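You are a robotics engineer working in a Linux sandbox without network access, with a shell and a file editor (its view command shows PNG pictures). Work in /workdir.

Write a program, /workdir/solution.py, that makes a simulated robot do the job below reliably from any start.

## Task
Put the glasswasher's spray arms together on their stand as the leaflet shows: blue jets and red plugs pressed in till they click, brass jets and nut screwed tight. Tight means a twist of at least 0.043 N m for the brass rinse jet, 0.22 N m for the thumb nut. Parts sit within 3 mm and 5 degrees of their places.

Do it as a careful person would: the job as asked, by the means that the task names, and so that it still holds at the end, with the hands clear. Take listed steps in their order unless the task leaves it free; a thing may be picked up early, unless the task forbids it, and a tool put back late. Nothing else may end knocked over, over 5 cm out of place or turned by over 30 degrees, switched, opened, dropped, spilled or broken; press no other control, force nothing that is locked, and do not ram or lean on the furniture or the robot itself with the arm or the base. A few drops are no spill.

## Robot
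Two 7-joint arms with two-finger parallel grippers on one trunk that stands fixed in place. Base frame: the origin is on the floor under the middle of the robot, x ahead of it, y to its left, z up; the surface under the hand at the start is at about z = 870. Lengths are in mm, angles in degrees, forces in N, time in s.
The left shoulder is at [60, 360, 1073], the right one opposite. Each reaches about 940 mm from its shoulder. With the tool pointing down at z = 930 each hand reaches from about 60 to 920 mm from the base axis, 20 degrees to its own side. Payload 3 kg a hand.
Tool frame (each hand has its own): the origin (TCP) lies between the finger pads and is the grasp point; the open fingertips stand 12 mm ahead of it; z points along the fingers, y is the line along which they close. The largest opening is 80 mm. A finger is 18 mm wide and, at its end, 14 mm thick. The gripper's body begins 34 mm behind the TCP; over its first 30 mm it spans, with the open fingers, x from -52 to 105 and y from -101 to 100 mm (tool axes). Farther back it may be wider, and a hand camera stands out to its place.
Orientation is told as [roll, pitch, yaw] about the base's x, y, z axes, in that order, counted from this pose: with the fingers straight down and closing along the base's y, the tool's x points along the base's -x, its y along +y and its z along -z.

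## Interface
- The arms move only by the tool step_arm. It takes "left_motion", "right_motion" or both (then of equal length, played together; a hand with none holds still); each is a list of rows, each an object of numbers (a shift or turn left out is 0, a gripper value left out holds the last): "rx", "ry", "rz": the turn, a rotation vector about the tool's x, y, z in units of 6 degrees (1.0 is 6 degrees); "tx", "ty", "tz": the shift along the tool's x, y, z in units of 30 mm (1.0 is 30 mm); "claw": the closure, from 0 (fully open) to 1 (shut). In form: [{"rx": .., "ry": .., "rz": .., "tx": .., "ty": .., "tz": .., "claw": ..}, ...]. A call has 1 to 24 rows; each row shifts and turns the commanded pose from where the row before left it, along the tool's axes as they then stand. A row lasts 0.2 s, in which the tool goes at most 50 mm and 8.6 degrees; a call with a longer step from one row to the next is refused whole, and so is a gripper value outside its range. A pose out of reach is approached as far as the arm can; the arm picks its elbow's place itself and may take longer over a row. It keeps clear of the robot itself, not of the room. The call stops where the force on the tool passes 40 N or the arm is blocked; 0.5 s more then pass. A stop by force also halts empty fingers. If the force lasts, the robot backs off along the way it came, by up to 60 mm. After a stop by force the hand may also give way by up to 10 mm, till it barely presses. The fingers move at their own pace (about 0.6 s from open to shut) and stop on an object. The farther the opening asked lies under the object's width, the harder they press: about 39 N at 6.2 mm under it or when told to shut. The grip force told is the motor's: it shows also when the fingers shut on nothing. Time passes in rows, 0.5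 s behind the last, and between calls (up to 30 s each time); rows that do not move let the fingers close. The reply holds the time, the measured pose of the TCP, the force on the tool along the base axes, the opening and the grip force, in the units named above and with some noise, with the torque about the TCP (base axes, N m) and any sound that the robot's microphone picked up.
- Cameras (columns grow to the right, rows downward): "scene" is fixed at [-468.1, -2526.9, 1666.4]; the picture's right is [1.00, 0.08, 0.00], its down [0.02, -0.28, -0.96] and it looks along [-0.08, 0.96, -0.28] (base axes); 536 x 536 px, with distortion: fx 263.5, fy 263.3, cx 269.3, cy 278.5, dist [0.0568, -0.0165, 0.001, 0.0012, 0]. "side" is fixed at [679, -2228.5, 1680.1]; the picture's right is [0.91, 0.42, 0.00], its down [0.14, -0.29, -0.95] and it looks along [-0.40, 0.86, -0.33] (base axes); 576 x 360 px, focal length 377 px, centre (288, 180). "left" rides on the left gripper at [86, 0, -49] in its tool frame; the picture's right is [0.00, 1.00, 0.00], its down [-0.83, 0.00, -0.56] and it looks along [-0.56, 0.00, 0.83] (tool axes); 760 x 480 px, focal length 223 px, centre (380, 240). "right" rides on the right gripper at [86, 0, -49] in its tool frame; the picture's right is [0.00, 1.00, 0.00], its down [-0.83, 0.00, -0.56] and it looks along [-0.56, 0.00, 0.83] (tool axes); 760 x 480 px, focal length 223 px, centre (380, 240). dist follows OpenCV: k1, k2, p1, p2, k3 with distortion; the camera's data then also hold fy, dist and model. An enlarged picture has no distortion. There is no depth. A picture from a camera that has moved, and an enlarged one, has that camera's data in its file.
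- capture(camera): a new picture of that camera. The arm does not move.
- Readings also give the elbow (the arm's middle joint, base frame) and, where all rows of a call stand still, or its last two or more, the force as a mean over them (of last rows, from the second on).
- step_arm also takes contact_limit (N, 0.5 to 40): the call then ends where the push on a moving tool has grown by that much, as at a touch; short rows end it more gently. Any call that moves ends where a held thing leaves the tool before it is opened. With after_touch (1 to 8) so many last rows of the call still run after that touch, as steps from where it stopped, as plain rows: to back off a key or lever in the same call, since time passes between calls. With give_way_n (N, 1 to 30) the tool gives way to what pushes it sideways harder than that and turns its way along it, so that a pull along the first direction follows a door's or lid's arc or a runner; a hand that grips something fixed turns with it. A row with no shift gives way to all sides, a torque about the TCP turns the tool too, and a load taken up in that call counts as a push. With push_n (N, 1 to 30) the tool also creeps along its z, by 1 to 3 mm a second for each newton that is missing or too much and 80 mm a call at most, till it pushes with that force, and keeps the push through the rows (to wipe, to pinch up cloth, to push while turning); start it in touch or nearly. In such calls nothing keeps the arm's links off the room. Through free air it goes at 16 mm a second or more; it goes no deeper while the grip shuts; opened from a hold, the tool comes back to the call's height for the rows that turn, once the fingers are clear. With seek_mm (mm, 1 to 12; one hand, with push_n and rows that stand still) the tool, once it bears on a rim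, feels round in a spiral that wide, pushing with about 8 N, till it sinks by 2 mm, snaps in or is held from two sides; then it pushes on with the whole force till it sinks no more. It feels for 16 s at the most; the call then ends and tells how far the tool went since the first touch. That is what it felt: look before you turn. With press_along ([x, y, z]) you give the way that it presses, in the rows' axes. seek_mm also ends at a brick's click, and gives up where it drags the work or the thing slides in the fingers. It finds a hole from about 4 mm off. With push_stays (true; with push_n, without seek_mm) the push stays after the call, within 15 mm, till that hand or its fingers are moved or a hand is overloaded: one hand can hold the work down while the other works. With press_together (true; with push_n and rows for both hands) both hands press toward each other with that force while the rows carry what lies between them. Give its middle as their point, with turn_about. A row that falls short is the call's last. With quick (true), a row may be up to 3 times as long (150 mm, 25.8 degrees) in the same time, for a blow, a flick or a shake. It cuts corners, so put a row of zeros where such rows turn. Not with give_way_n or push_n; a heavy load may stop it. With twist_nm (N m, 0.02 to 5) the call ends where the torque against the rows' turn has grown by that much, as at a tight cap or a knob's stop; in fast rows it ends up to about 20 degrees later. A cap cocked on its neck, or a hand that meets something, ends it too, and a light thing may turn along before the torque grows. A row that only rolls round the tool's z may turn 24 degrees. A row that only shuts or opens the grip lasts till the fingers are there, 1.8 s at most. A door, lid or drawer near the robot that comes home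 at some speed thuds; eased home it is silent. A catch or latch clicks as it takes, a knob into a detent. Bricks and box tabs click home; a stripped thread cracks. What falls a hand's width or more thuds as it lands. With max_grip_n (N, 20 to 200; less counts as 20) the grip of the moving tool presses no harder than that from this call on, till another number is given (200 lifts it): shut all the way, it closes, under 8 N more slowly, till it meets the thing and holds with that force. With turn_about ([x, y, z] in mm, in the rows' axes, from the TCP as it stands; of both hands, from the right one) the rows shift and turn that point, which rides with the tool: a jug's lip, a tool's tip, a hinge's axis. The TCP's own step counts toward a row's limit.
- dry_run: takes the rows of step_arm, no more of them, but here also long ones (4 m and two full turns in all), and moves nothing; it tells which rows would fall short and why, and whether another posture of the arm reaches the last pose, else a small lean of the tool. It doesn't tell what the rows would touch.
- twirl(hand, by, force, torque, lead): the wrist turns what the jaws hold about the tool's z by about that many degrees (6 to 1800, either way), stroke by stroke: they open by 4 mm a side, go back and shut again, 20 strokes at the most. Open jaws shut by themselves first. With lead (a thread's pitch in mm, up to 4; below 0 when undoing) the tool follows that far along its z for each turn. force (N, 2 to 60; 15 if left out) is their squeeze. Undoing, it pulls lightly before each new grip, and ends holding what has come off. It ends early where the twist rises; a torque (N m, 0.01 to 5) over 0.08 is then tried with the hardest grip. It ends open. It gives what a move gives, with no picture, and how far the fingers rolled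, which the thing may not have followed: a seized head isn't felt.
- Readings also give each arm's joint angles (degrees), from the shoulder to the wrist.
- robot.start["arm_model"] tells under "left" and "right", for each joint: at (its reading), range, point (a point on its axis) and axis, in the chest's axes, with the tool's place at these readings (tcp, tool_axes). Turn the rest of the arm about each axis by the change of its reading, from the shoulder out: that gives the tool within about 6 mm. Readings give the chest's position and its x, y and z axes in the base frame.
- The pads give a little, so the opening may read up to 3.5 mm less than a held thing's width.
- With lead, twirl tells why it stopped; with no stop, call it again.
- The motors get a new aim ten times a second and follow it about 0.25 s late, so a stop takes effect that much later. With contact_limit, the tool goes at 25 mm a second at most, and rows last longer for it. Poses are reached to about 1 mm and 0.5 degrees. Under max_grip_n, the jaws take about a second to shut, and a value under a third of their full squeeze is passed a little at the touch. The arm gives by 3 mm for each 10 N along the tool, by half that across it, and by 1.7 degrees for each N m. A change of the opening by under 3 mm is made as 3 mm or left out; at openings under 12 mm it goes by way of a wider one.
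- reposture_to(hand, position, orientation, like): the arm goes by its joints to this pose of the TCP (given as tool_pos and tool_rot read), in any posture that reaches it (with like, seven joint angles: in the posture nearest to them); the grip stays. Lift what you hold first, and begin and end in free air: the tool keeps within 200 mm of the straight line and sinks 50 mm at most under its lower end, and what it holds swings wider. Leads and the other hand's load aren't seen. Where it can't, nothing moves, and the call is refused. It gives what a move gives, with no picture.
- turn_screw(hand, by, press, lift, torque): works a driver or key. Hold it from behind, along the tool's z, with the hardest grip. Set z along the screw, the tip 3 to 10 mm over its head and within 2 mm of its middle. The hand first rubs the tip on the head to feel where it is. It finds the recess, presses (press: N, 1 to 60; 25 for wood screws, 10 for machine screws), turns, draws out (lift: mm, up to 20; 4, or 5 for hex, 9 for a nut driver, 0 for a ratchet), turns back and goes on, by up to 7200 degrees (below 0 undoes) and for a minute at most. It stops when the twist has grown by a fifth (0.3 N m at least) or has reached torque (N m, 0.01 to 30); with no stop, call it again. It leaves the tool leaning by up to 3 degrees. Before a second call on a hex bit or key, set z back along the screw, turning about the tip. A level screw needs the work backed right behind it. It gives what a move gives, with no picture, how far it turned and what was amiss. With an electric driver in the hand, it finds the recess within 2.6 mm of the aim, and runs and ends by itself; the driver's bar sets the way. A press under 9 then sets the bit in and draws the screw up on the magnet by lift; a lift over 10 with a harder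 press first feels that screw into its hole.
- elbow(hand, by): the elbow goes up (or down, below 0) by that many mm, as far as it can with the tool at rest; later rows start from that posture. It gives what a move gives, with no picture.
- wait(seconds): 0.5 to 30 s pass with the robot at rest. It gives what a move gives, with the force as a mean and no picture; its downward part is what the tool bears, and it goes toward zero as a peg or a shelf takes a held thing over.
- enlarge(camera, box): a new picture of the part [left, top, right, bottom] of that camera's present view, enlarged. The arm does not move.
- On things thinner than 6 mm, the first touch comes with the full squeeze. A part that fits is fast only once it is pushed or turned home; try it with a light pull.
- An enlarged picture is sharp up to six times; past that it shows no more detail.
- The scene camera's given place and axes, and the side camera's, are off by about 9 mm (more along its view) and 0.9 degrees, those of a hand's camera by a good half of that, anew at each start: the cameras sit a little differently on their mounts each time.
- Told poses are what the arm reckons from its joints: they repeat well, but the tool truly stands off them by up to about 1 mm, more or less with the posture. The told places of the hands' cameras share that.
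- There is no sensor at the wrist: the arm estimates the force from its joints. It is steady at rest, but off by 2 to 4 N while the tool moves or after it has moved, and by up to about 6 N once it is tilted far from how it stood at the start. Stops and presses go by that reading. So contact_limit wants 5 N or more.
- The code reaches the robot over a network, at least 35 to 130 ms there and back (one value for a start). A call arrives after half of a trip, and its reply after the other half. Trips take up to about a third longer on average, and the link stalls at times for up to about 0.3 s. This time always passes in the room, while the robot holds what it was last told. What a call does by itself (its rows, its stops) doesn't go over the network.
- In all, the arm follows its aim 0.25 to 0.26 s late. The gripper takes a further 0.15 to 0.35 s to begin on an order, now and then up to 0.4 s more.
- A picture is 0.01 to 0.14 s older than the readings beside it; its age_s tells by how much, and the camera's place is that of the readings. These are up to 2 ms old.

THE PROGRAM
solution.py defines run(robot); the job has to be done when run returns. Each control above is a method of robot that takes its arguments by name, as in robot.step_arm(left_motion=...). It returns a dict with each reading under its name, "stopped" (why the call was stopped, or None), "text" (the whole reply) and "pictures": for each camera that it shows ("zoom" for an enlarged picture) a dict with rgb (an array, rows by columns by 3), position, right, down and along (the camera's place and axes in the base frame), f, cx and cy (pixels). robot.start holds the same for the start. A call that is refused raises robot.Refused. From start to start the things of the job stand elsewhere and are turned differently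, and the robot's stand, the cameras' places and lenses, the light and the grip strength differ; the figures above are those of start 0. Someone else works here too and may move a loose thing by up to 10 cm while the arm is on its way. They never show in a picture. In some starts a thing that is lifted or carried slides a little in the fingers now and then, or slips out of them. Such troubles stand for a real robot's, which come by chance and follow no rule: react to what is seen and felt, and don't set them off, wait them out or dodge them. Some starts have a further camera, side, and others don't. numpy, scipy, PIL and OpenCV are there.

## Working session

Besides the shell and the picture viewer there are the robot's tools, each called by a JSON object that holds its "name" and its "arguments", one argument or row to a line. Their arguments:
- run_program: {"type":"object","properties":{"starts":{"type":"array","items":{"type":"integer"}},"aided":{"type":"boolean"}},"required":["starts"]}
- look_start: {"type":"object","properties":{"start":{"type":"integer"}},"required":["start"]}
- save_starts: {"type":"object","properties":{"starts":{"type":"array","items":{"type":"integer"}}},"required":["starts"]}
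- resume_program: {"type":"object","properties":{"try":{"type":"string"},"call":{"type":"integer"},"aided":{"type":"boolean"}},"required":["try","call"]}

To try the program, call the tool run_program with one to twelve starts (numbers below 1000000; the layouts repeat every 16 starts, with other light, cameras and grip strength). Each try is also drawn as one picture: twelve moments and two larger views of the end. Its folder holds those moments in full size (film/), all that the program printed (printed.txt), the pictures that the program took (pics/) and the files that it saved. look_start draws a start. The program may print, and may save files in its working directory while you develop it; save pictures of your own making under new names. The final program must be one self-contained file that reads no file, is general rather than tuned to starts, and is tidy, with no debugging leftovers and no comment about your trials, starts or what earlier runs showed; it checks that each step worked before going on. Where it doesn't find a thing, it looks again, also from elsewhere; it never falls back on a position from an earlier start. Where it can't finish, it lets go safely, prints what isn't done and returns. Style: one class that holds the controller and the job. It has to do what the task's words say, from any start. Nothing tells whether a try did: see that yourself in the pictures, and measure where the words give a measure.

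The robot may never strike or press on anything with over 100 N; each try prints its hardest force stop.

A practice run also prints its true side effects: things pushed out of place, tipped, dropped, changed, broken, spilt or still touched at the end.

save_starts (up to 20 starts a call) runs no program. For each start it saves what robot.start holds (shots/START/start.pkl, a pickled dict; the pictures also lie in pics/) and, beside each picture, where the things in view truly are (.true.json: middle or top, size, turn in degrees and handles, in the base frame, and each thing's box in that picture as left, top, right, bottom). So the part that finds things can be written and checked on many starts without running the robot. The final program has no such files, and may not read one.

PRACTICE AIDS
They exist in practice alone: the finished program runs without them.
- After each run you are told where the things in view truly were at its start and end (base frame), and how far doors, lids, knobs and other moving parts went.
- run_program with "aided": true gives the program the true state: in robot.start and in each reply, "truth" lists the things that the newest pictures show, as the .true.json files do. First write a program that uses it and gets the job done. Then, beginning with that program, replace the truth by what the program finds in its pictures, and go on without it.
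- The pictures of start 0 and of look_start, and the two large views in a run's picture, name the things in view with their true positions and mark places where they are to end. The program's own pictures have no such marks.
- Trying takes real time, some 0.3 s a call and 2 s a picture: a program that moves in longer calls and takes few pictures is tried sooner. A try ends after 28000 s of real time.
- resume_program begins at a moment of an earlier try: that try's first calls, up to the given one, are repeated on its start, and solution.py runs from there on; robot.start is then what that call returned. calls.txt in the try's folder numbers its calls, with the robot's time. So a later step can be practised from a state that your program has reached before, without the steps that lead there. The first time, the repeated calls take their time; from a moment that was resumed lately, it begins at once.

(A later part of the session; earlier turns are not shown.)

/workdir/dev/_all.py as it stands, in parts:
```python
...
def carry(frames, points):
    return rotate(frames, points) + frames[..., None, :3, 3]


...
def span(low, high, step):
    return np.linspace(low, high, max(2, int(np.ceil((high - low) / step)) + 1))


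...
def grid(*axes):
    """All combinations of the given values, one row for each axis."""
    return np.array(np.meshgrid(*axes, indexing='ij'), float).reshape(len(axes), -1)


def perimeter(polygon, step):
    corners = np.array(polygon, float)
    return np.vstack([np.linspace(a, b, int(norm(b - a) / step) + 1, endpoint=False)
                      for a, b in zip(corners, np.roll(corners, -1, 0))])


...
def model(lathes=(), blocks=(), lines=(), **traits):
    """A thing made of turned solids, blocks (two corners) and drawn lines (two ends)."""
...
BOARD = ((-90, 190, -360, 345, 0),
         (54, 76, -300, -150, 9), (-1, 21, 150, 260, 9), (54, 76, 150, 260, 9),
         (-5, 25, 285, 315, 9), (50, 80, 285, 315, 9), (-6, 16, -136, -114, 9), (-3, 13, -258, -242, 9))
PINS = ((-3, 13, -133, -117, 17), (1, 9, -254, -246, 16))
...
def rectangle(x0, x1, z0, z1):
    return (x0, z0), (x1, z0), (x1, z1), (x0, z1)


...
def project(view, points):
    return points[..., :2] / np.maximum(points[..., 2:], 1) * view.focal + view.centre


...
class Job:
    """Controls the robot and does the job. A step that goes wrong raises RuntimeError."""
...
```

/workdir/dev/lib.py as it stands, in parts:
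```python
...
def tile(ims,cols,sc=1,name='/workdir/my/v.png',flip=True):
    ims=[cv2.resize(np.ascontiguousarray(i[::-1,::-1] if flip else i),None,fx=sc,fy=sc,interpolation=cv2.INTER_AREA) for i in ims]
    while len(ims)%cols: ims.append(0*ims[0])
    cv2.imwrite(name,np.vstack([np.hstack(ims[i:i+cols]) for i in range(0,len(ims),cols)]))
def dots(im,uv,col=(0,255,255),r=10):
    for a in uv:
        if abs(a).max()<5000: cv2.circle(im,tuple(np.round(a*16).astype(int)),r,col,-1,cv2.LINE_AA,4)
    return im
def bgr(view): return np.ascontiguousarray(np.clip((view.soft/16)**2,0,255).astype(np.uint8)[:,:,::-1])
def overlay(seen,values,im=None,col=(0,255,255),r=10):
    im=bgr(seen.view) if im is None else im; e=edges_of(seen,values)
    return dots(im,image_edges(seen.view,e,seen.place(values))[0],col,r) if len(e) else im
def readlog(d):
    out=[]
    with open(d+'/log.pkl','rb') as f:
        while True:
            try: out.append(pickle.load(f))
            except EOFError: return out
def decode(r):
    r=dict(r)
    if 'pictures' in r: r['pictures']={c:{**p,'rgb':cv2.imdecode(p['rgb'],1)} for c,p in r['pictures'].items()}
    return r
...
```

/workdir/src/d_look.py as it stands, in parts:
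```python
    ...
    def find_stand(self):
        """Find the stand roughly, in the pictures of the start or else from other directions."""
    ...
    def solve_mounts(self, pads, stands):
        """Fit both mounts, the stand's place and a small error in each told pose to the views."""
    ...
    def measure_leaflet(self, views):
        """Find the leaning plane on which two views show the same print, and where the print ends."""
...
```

{"name": "run_program", "arguments": {
  "starts": [0,1,2,3]
}}

```text
start 0: the program ran to its end; ended at 46 s after 48 calls; force stops 0; side effects: none; picture: runs/018_start0/film.png
truly, at the start (base frame, mm): thrust ring middle [710.0, -100.0, 891.0], turned -90.0 degrees; wide wash arm middle [846.0, 256.0, 889.0], turned -82.0 degrees; spacer sleeve middle [710.0, -165.0, 889.0], turned -90.0 degrees; narrow rinse arm middle [840.0, -155.0, 887.0], turned -90.0 degrees; spindle washer middle [710.0, -225.0, 888.0], turned -90.0 degrees; push-in jet middle [643.0, 241.0, 885.0], turned 26.0 degrees; push-in jet middle [633.0, 287.0, 885.0], turned 180.0 degrees; push-in jet middle [758.0, 161.0, 885.0], turned -103.0 degrees; push-in jet middle [640.0, 184.0, 885.0], turned 179.0 degrees; push-in jet middle [608.0, 220.0, 879.0], turned -159.0 degrees; push-in jet middle [794.0, 54.0, 885.0], turned 173.0 degrees; flush plug middle [715.0, 325.0, 889.0], turned -90.0 degrees; flush plug middle [770.0, 325.0, 889.0], turned -90.0 degrees; brass rinse jet middle [863.0, 14.0, 885.0], turned -146.0 degrees; brass rinse jet middle [929.0, -193.0, 877.0], turned -35.0 degrees; brass rinse jet middle [622.0, -242.0, 885.0], turned -81.0 degrees
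truly, at the end (base frame, mm): thrust ring middle [710.0, -100.0, 891.0], turned -90.0 degrees; wide wash arm middle [846.0, 256.0, 889.0], turned -82.0 degrees; spacer sleeve middle [710.0, -165.0, 889.0], turned -90.0 degrees; narrow rinse arm middle [840.0, -155.0, 887.0], turned -90.0 degrees; spindle washer middle [710.0, -225.0, 888.0], turned -90.0 degrees; push-in jet middle [643.0, 241.0, 885.0], turned 26.0 degrees; push-in jet middle [633.0, 287.0, 885.0], turned 180.0 degrees; push-in jet middle [758.0, 161.0, 885.0], turned -103.0 degrees; push-in jet middle [640.0, 184.0, 885.0], turned 179.0 degrees; push-in jet middle [608.0, 220.0, 879.0], turned -159.0 degrees; push-in jet middle [794.0, 54.0, 885.0], turned 173.0 degrees; flush plug middle [715.0, 325.0, 889.0], turned -90.0 degrees; flush plug middle [770.0, 325.0, 889.0], turned -90.0 degrees; brass rinse jet middle [863.0, 14.0, 885.0], turned -146.0 degrees; brass rinse jet middle [929.0, -193.0, 877.0], turned -35.0 degrees; brass rinse jet middle [622.0, -242.0, 885.0], turned -81.0 degrees
[705.82  18.6  878.  ]
[705.06  24.68 878.23] [196.   0.  -8.] [-168.  420.] 22.8
45.3

start 1: the program ran to its end; ended at 47 s after 48 calls; force stops 0; side effects: none; picture: runs/018_start1/film.png
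truly, at the start (base frame, mm): thrust ring middle [660.0, -200.0, 891.0], turned -90.0 degrees; wide wash arm middle [790.0, 105.0, 889.0], turned -90.0 degrees; spacer sleeve middle [660.0, -265.0, 889.0], turned -90.0 degrees; narrow rinse arm middle [790.0, -255.0, 887.0], turned -90.0 degrees; spindle washer middle [660.0, -325.0, 888.0], turned -90.0 degrees; push-in jet middle [597.0, 82.0, 886.0], turned -64.0 degrees; push-in jet middle [687.0, 166.0, 885.0], turned 169.0 degrees; push-in jet middle [667.0, 23.0, 885.0], turned -166.0 degrees; push-in jet middle [603.0, 141.0, 885.0], turned -179.0 degrees; push-in jet middle [582.0, 217.0, 885.0], turned -173.0 degrees; push-in jet middle [716.0, 28.0, 885.0], turned -122.0 degrees; flush plug middle [665.0, 225.0, 889.0], turned -90.0 degrees; flush plug middle [720.0, 225.0, 889.0], turned -90.0 degrees; brass rinse jet middle [848.0, -272.0, 877.0], turned 104.0 degrees; brass rinse jet middle [739.0, -216.0, 885.0], turned 99.0 degrees; brass rinse jet middle [543.0, -223.0, 878.0], turned -175.0 degrees
truly, at the end (base frame, mm): thrust ring middle [660.0, -200.0, 891.0], turned -90.0 degrees; wide wash arm middle [790.0, 105.0, 889.0], turned -90.0 degrees; spacer sleeve middle [660.0, -265.0, 889.0], turned -90.0 degrees; narrow rinse arm middle [790.0, -255.0, 887.0], turned -90.0 degrees; spindle washer middle [660.0, -325.0, 888.0], turned -90.0 degrees; push-in jet middle [597.0, 82.0, 886.0], turned -64.0 degrees; push-in jet middle [687.0, 166.0, 885.0], turned 169.0 degrees; push-in jet middle [667.0, 23.0, 885.0], turned -166.0 degrees; push-in jet middle [603.0, 141.0, 885.0], turned -179.0 degrees; push-in jet middle [582.0, 217.0, 885.0], turned -173.0 degrees; push-in jet middle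 [716.0, 28.0, 885.0], turned -122.0 degrees; flush plug middle [665.0, 225.0, 889.0], turned -90.0 degrees; flush plug middle [720.0, 225.0, 889.0], turned -90.0 degrees; brass rinse jet middle [848.0, -272.0, 877.0], turned 104.0 degrees; brass rinse jet middle [739.0, -216.0, 885.0], turned 99.0 degrees; brass rinse jet middle [543.0, -223.0, 878.0], turned -175.0 degrees
[656.24 -75.04 878.  ]
[655.64 -75.33 877.88] [210.   0.  -8.] [-144.  420.] 23.3
46.1

start 2: the program ran to its end; ended at 44 s after 48 calls; force stops 0; side effects: none; picture: runs/018_start2/film.png
truly, at the start (base frame, mm): thrust ring middle [660.0, -150.0, 891.0], turned -90.0 degrees; wide wash arm middle [790.0, 155.0, 889.0], turned -90.0 degrees; spacer sleeve middle [644.0, -207.0, 889.0], turned -23.0 degrees; narrow rinse arm middle [790.0, -205.0, 887.0], turned -90.0 degrees; spindle washer middle [660.0, -275.0, 888.0], turned -90.0 degrees; push-in jet middle [627.0, 264.0, 885.0], turned 174.0 degrees; push-in jet middle [695.0, 200.0, 885.0], turned -161.0 degrees; push-in jet middle [697.0, 100.0, 885.0], turned 56.0 degrees; push-in jet middle [619.0, 133.0, 885.0], turned 111.0 degrees; push-in jet middle [579.0, 160.0, 885.0], turned -76.0 degrees; push-in jet middle [744.0, -17.0, 885.0], turned -121.0 degrees; flush plug middle [665.0, 275.0, 889.0], turned -90.0 degrees; flush plug middle [720.0, 275.0, 889.0], turned -90.0 degrees; brass rinse jet middle [750.0, -258.0, 885.0], turned 162.0 degrees; brass rinse jet middle [738.0, -158.0, 885.0], turned 30.0 degrees; brass rinse jet middle [720.0, -270.0, 891.0], turned -90.0 degrees
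truly, at the end (base frame, mm): thrust ring middle [660.0, -150.0, 891.0], turned -90.0 degrees; wide wash arm middle [790.0, 155.0, 889.0], turned -90.0 degrees; spacer sleeve middle [644.0, -207.0, 889.0], turned -23.0 degrees; narrow rinse arm middle [790.0, -205.0, 887.0], turned -90.0 degrees; spindle washer middle [660.0, -275.0, 888.0], turned -90.0 degrees; push-in jet middle [627.0, 264.0, 885.0], turned 174.0 degrees; push-in jet middle [695.0, 200.0, 885.0], turned -161.0 degrees; push-in jet middle [697.0, 100.0, 885.0], turned 56.0 degrees; push-in jet middle [619.0, 133.0, 885.0], turned 111.0 degrees; push-in jet middle [579.0, 160.0, 885.0], turned -76.0 degrees; push-in jet middle [744.0, -17.0, 885.0], turned -121.0 degrees; flush plug middle [665.0, 275.0, 889.0], turned -90.0 degrees; flush plug middle [720.0, 275.0, 889.0], turned -90.0 degrees; brass rinse jet middle [750.0, -258.0, 885.0], turned 162.0 degrees; brass rinse jet middle [738.0, -158.0, 885.0], turned 30.0 degrees; brass rinse jet middle [720.0, -270.0, 891.0], turned -90.0 degrees
[657.15 -22.51 878.  ]
[655.65 -24.56 878.31] [210.   0.  -8.] [-171.  420.] 21.6
43.4

start 3: the program ran to its end; ended at 44 s after 48 calls; force stops 0; side effects: none; picture: runs/018_start3/film.png
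truly, at the start (base frame, mm): thrust ring middle [710.0, -200.0, 891.0], turned -90.0 degrees; wide wash arm middle [832.0, 61.0, 889.0], turned 90.0 degrees; spacer sleeve middle [727.0, -253.0, 889.0], turned 178.0 degrees; narrow rinse arm middle [840.0, -255.0, 887.0], turned -90.0 degrees; spindle washer middle [710.0, -325.0, 888.0], turned -90.0 degrees; push-in jet middle [657.0, 130.0, 885.0], turned -166.0 degrees; push-in jet middle [660.0, 60.0, 886.0], turned -101.0 degrees; push-in jet middle [715.0, 90.0, 891.0], turned -90.0 degrees; push-in jet middle [618.0, 61.0, 886.0], turned 142.0 degrees; push-in jet middle [623.0, 245.0, 885.0], turned 163.0 degrees; push-in jet middle [747.0, 16.0, 885.0], turned -128.0 degrees; flush plug middle [715.0, 225.0, 889.0], turned -90.0 degrees; flush plug middle [770.0, 225.0, 889.0], turned -90.0 degrees; brass rinse jet middle [770.0, -240.0, 891.0], turned -90.0 degrees; brass rinse jet middle [881.0, -274.0, 885.0], turned 96.0 degrees; brass rinse jet middle [882.0, -322.0, 885.0], turned 87.0 degrees
truly, at the end (base frame, mm): thrust ring middle [710.0, -200.0, 891.0], turned -90.0 degrees; wide wash arm middle [832.0, 61.0, 889.0], turned 90.0 degrees; spacer sleeve middle [727.0, -253.0, 889.0], turned 178.0 degrees; narrow rinse arm middle [840.0, -255.0, 887.0], turned -90.0 degrees; spindle washer middle [710.0, -325.0, 888.0], turned -90.0 degrees; push-in jet middle [657.0, 130.0, 885.0], turned -166.0 degrees; push-in jet middle [660.0, 60.0, 886.0], turned -101.0 degrees; push-in jet middle [715.0, 90.0, 891.0], turned -90.0 degrees; push-in jet middle [618.0, 61.0, 886.0], turned 142.0 degrees; push-in jet middle [623.0, 245.0, 885.0], turned 163.0 degrees; push-in jet middle [747.0,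 16.0, 885.0], turned -128.0 degrees; flush plug middle [715.0, 225.0, 889.0], turned -90.0 degrees; flush plug middle [770.0, 225.0, 889.0], turned -90.0 degrees; brass rinse jet middle [770.0, -240.0, 891.0], turned -90.0 degrees; brass rinse jet middle [881.0, -274.0, 885.0], turned 96.0 degrees; brass rinse jet middle [882.0, -322.0, 885.0], turned 87.0 degrees
[713.13 -69.93 878.  ]
[704.75 -75.16 877.86] [208.   0.  -8.] [-156.  420.] 21.6
43.1
```

```bash
cd /workdir; cat > dev/data.py <<'E'
from lib import *
def calibrated(d,hook=None):
    """Job calibrated from a run's log, plus all later views (offline, independent of the motion code)."""
    log=readlog(d); j=Job(Record(start=decode(log[0][2]))); j.find_stand(); pics=[]
    for nm,a,r in log[1:]:
        if nm=='enlarge': pics.append((a['camera'],r,dict(j.readings)))
        elif nm!='refused': j.readings.update(r)
    def view(k):
        h,r,rd=pics[k]; j.readings=rd; return j.view(h,decode(r)['pictures']['zoom'])
    V=[view(k) for k in range(8)]
    j.solve_mounts([V[3],V[7]],[V[0],V[2],V[4],V[6]])
    j.measure_leaflet([view(1),view(5)])
    return j,view,len(pics)
E
cat > dev/t8.py <<'E'
from data import *
import builtins,data,lib
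ims=[]
for n in (1,3):
    q=lib.quality; qs=[]
    def quality(seen,v): 
        r=q(seen,v); qs.append(r); ims.append(overlay(seen,v,r=14)); return r
    lib.quality=quality
    j,view,N=calibrated(f'/workdir/runs/018_start{n}'); lib.quality=q; del ims[-8:-6]
    print(np.array(qs),[np.r_[m[:3,3],Rotation.from_matrix(m[:3,:3]).as_rotvec(degrees=True)] for m in j.mounts.values()])
    for k in (1,5):
        v=view(k); lo,hi=j.leaflet.model.blocks[0]
        P=np.vstack([grid([0],span(lo[1],hi[1],6),[0]).T,grid([0],[lo[1]],span(0,300,6)).T]); ims.append(dots(bgr(v),project(v,carry(v.room@j.leaflet.frame,P)),r=24))
tile(ims,4,.62)
E
python dev/t8.py
```

```text
[0.52 0.59 0.77 0.76 0.58 0.66 0.63 0.71] [array([ 2.99, -3.08,  0.32,  0.45,  0.38,  0.14]), array([ 4.76, -1.4 ,  6.98,  0.35, -0.13,  0.26])]
[0.6  0.58 0.79 0.88 0.62 0.71 0.6  0.67] [array([-4.57, -3.78, -3.87,  0.36, -0.08,  0.29]), array([ 3.35,  5.09, -4.75,  0.09,  0.24,  0.06])]
```

View /workdir/my/v.png

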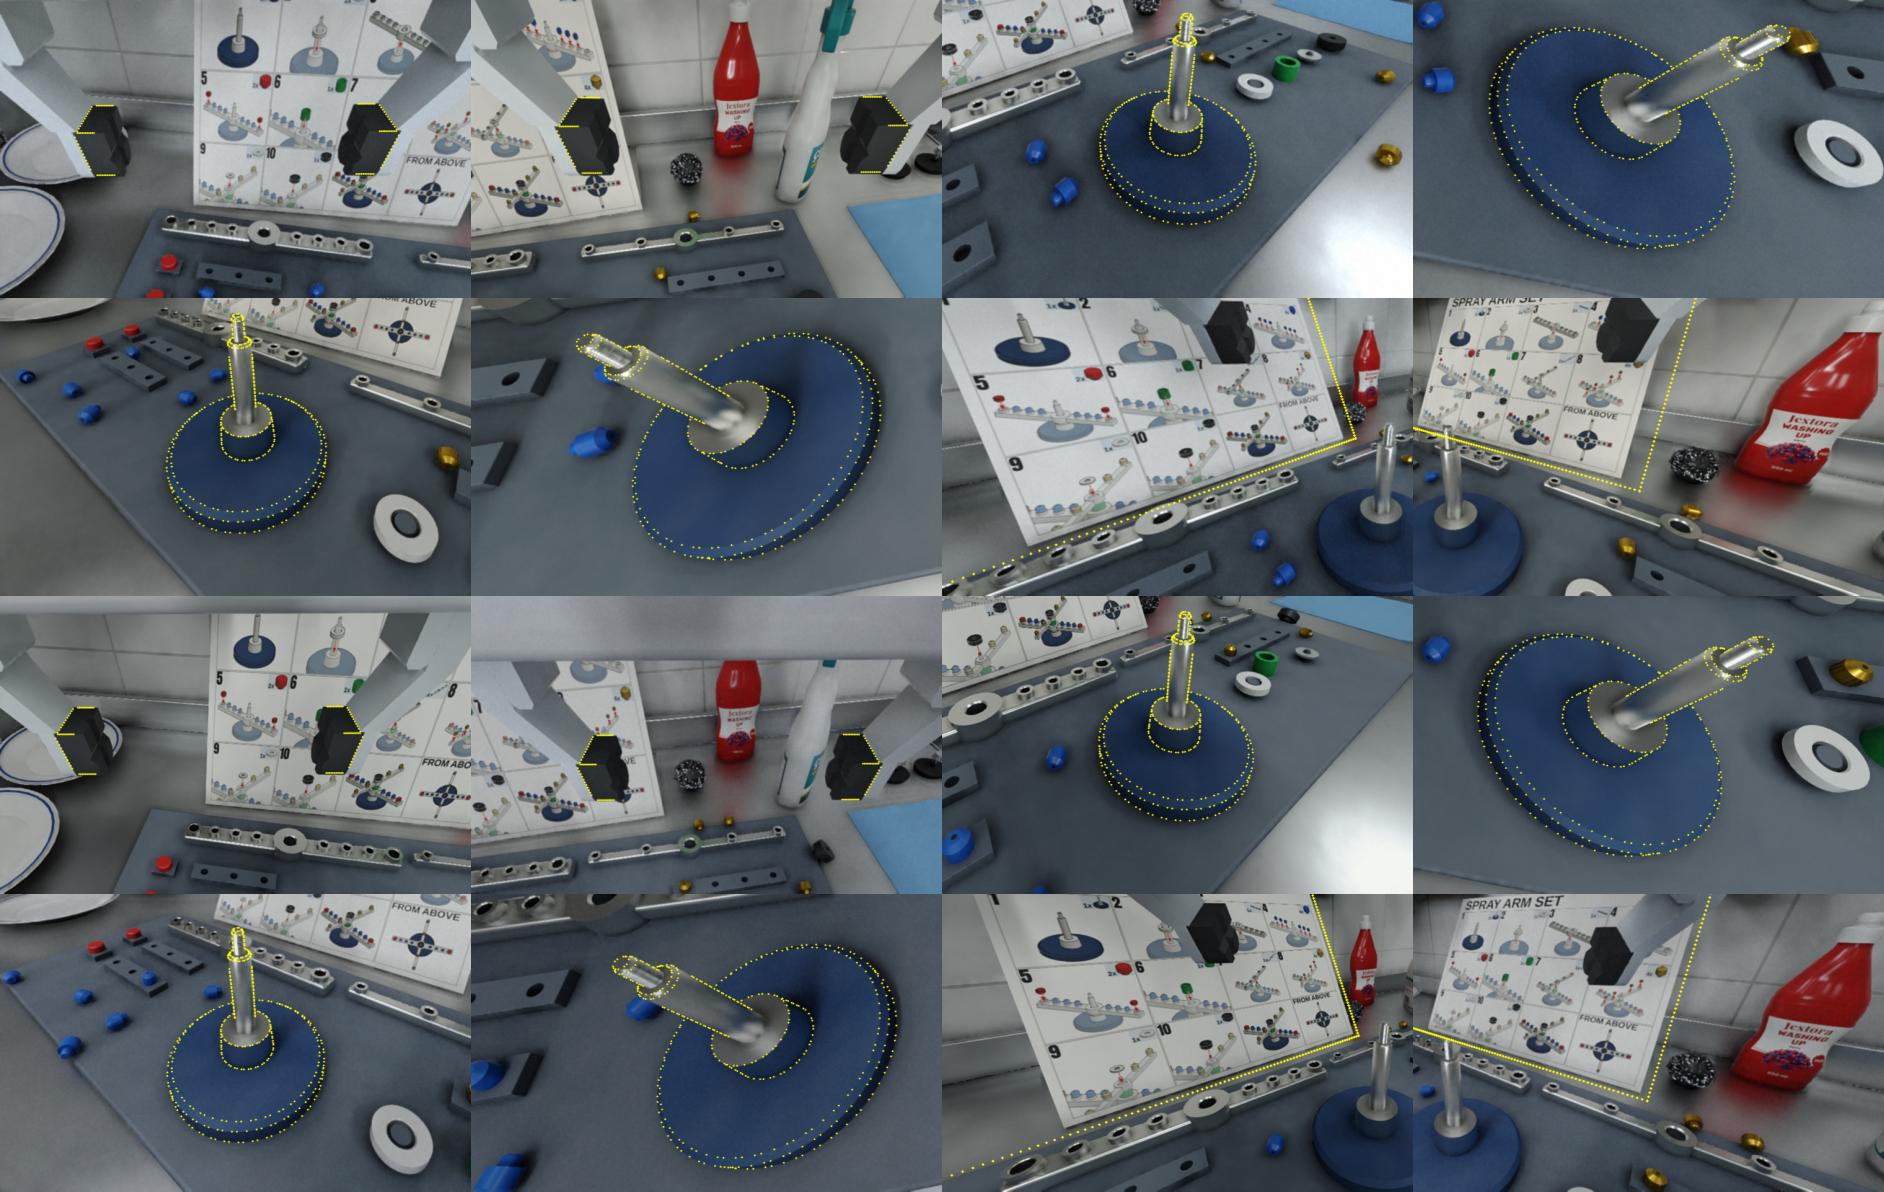

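```bash
cd /workdir; cat > dev/t9.py <<'E'
from data import *
j,view,N=calibrated('/workdir/runs/018_start3'); ims=[]
for k in (8,9,10,11,16,17,18,19):
    v=view(k); im=bgr(v)
    for x0,x1,y0,y1,t in BOARD+PINS:
        P=np.c_[perimeter(rectangle(x0,x1,y0,y1),3),np.full(len(perimeter(rectangle(x0,x1,y0,y1),3)),t)]+j.stand
        dots(im,project(v,carry(v.room,P)),r=8)
    ims.append(im); print(v.focal)
tile([ims[i] for i in (0,2,5,7,1,3)],2,1.2)
E
python dev/t9.py
```

```text
509.8
509.0
905.0
913.6
492.0
492.0
921.5
921.5
```

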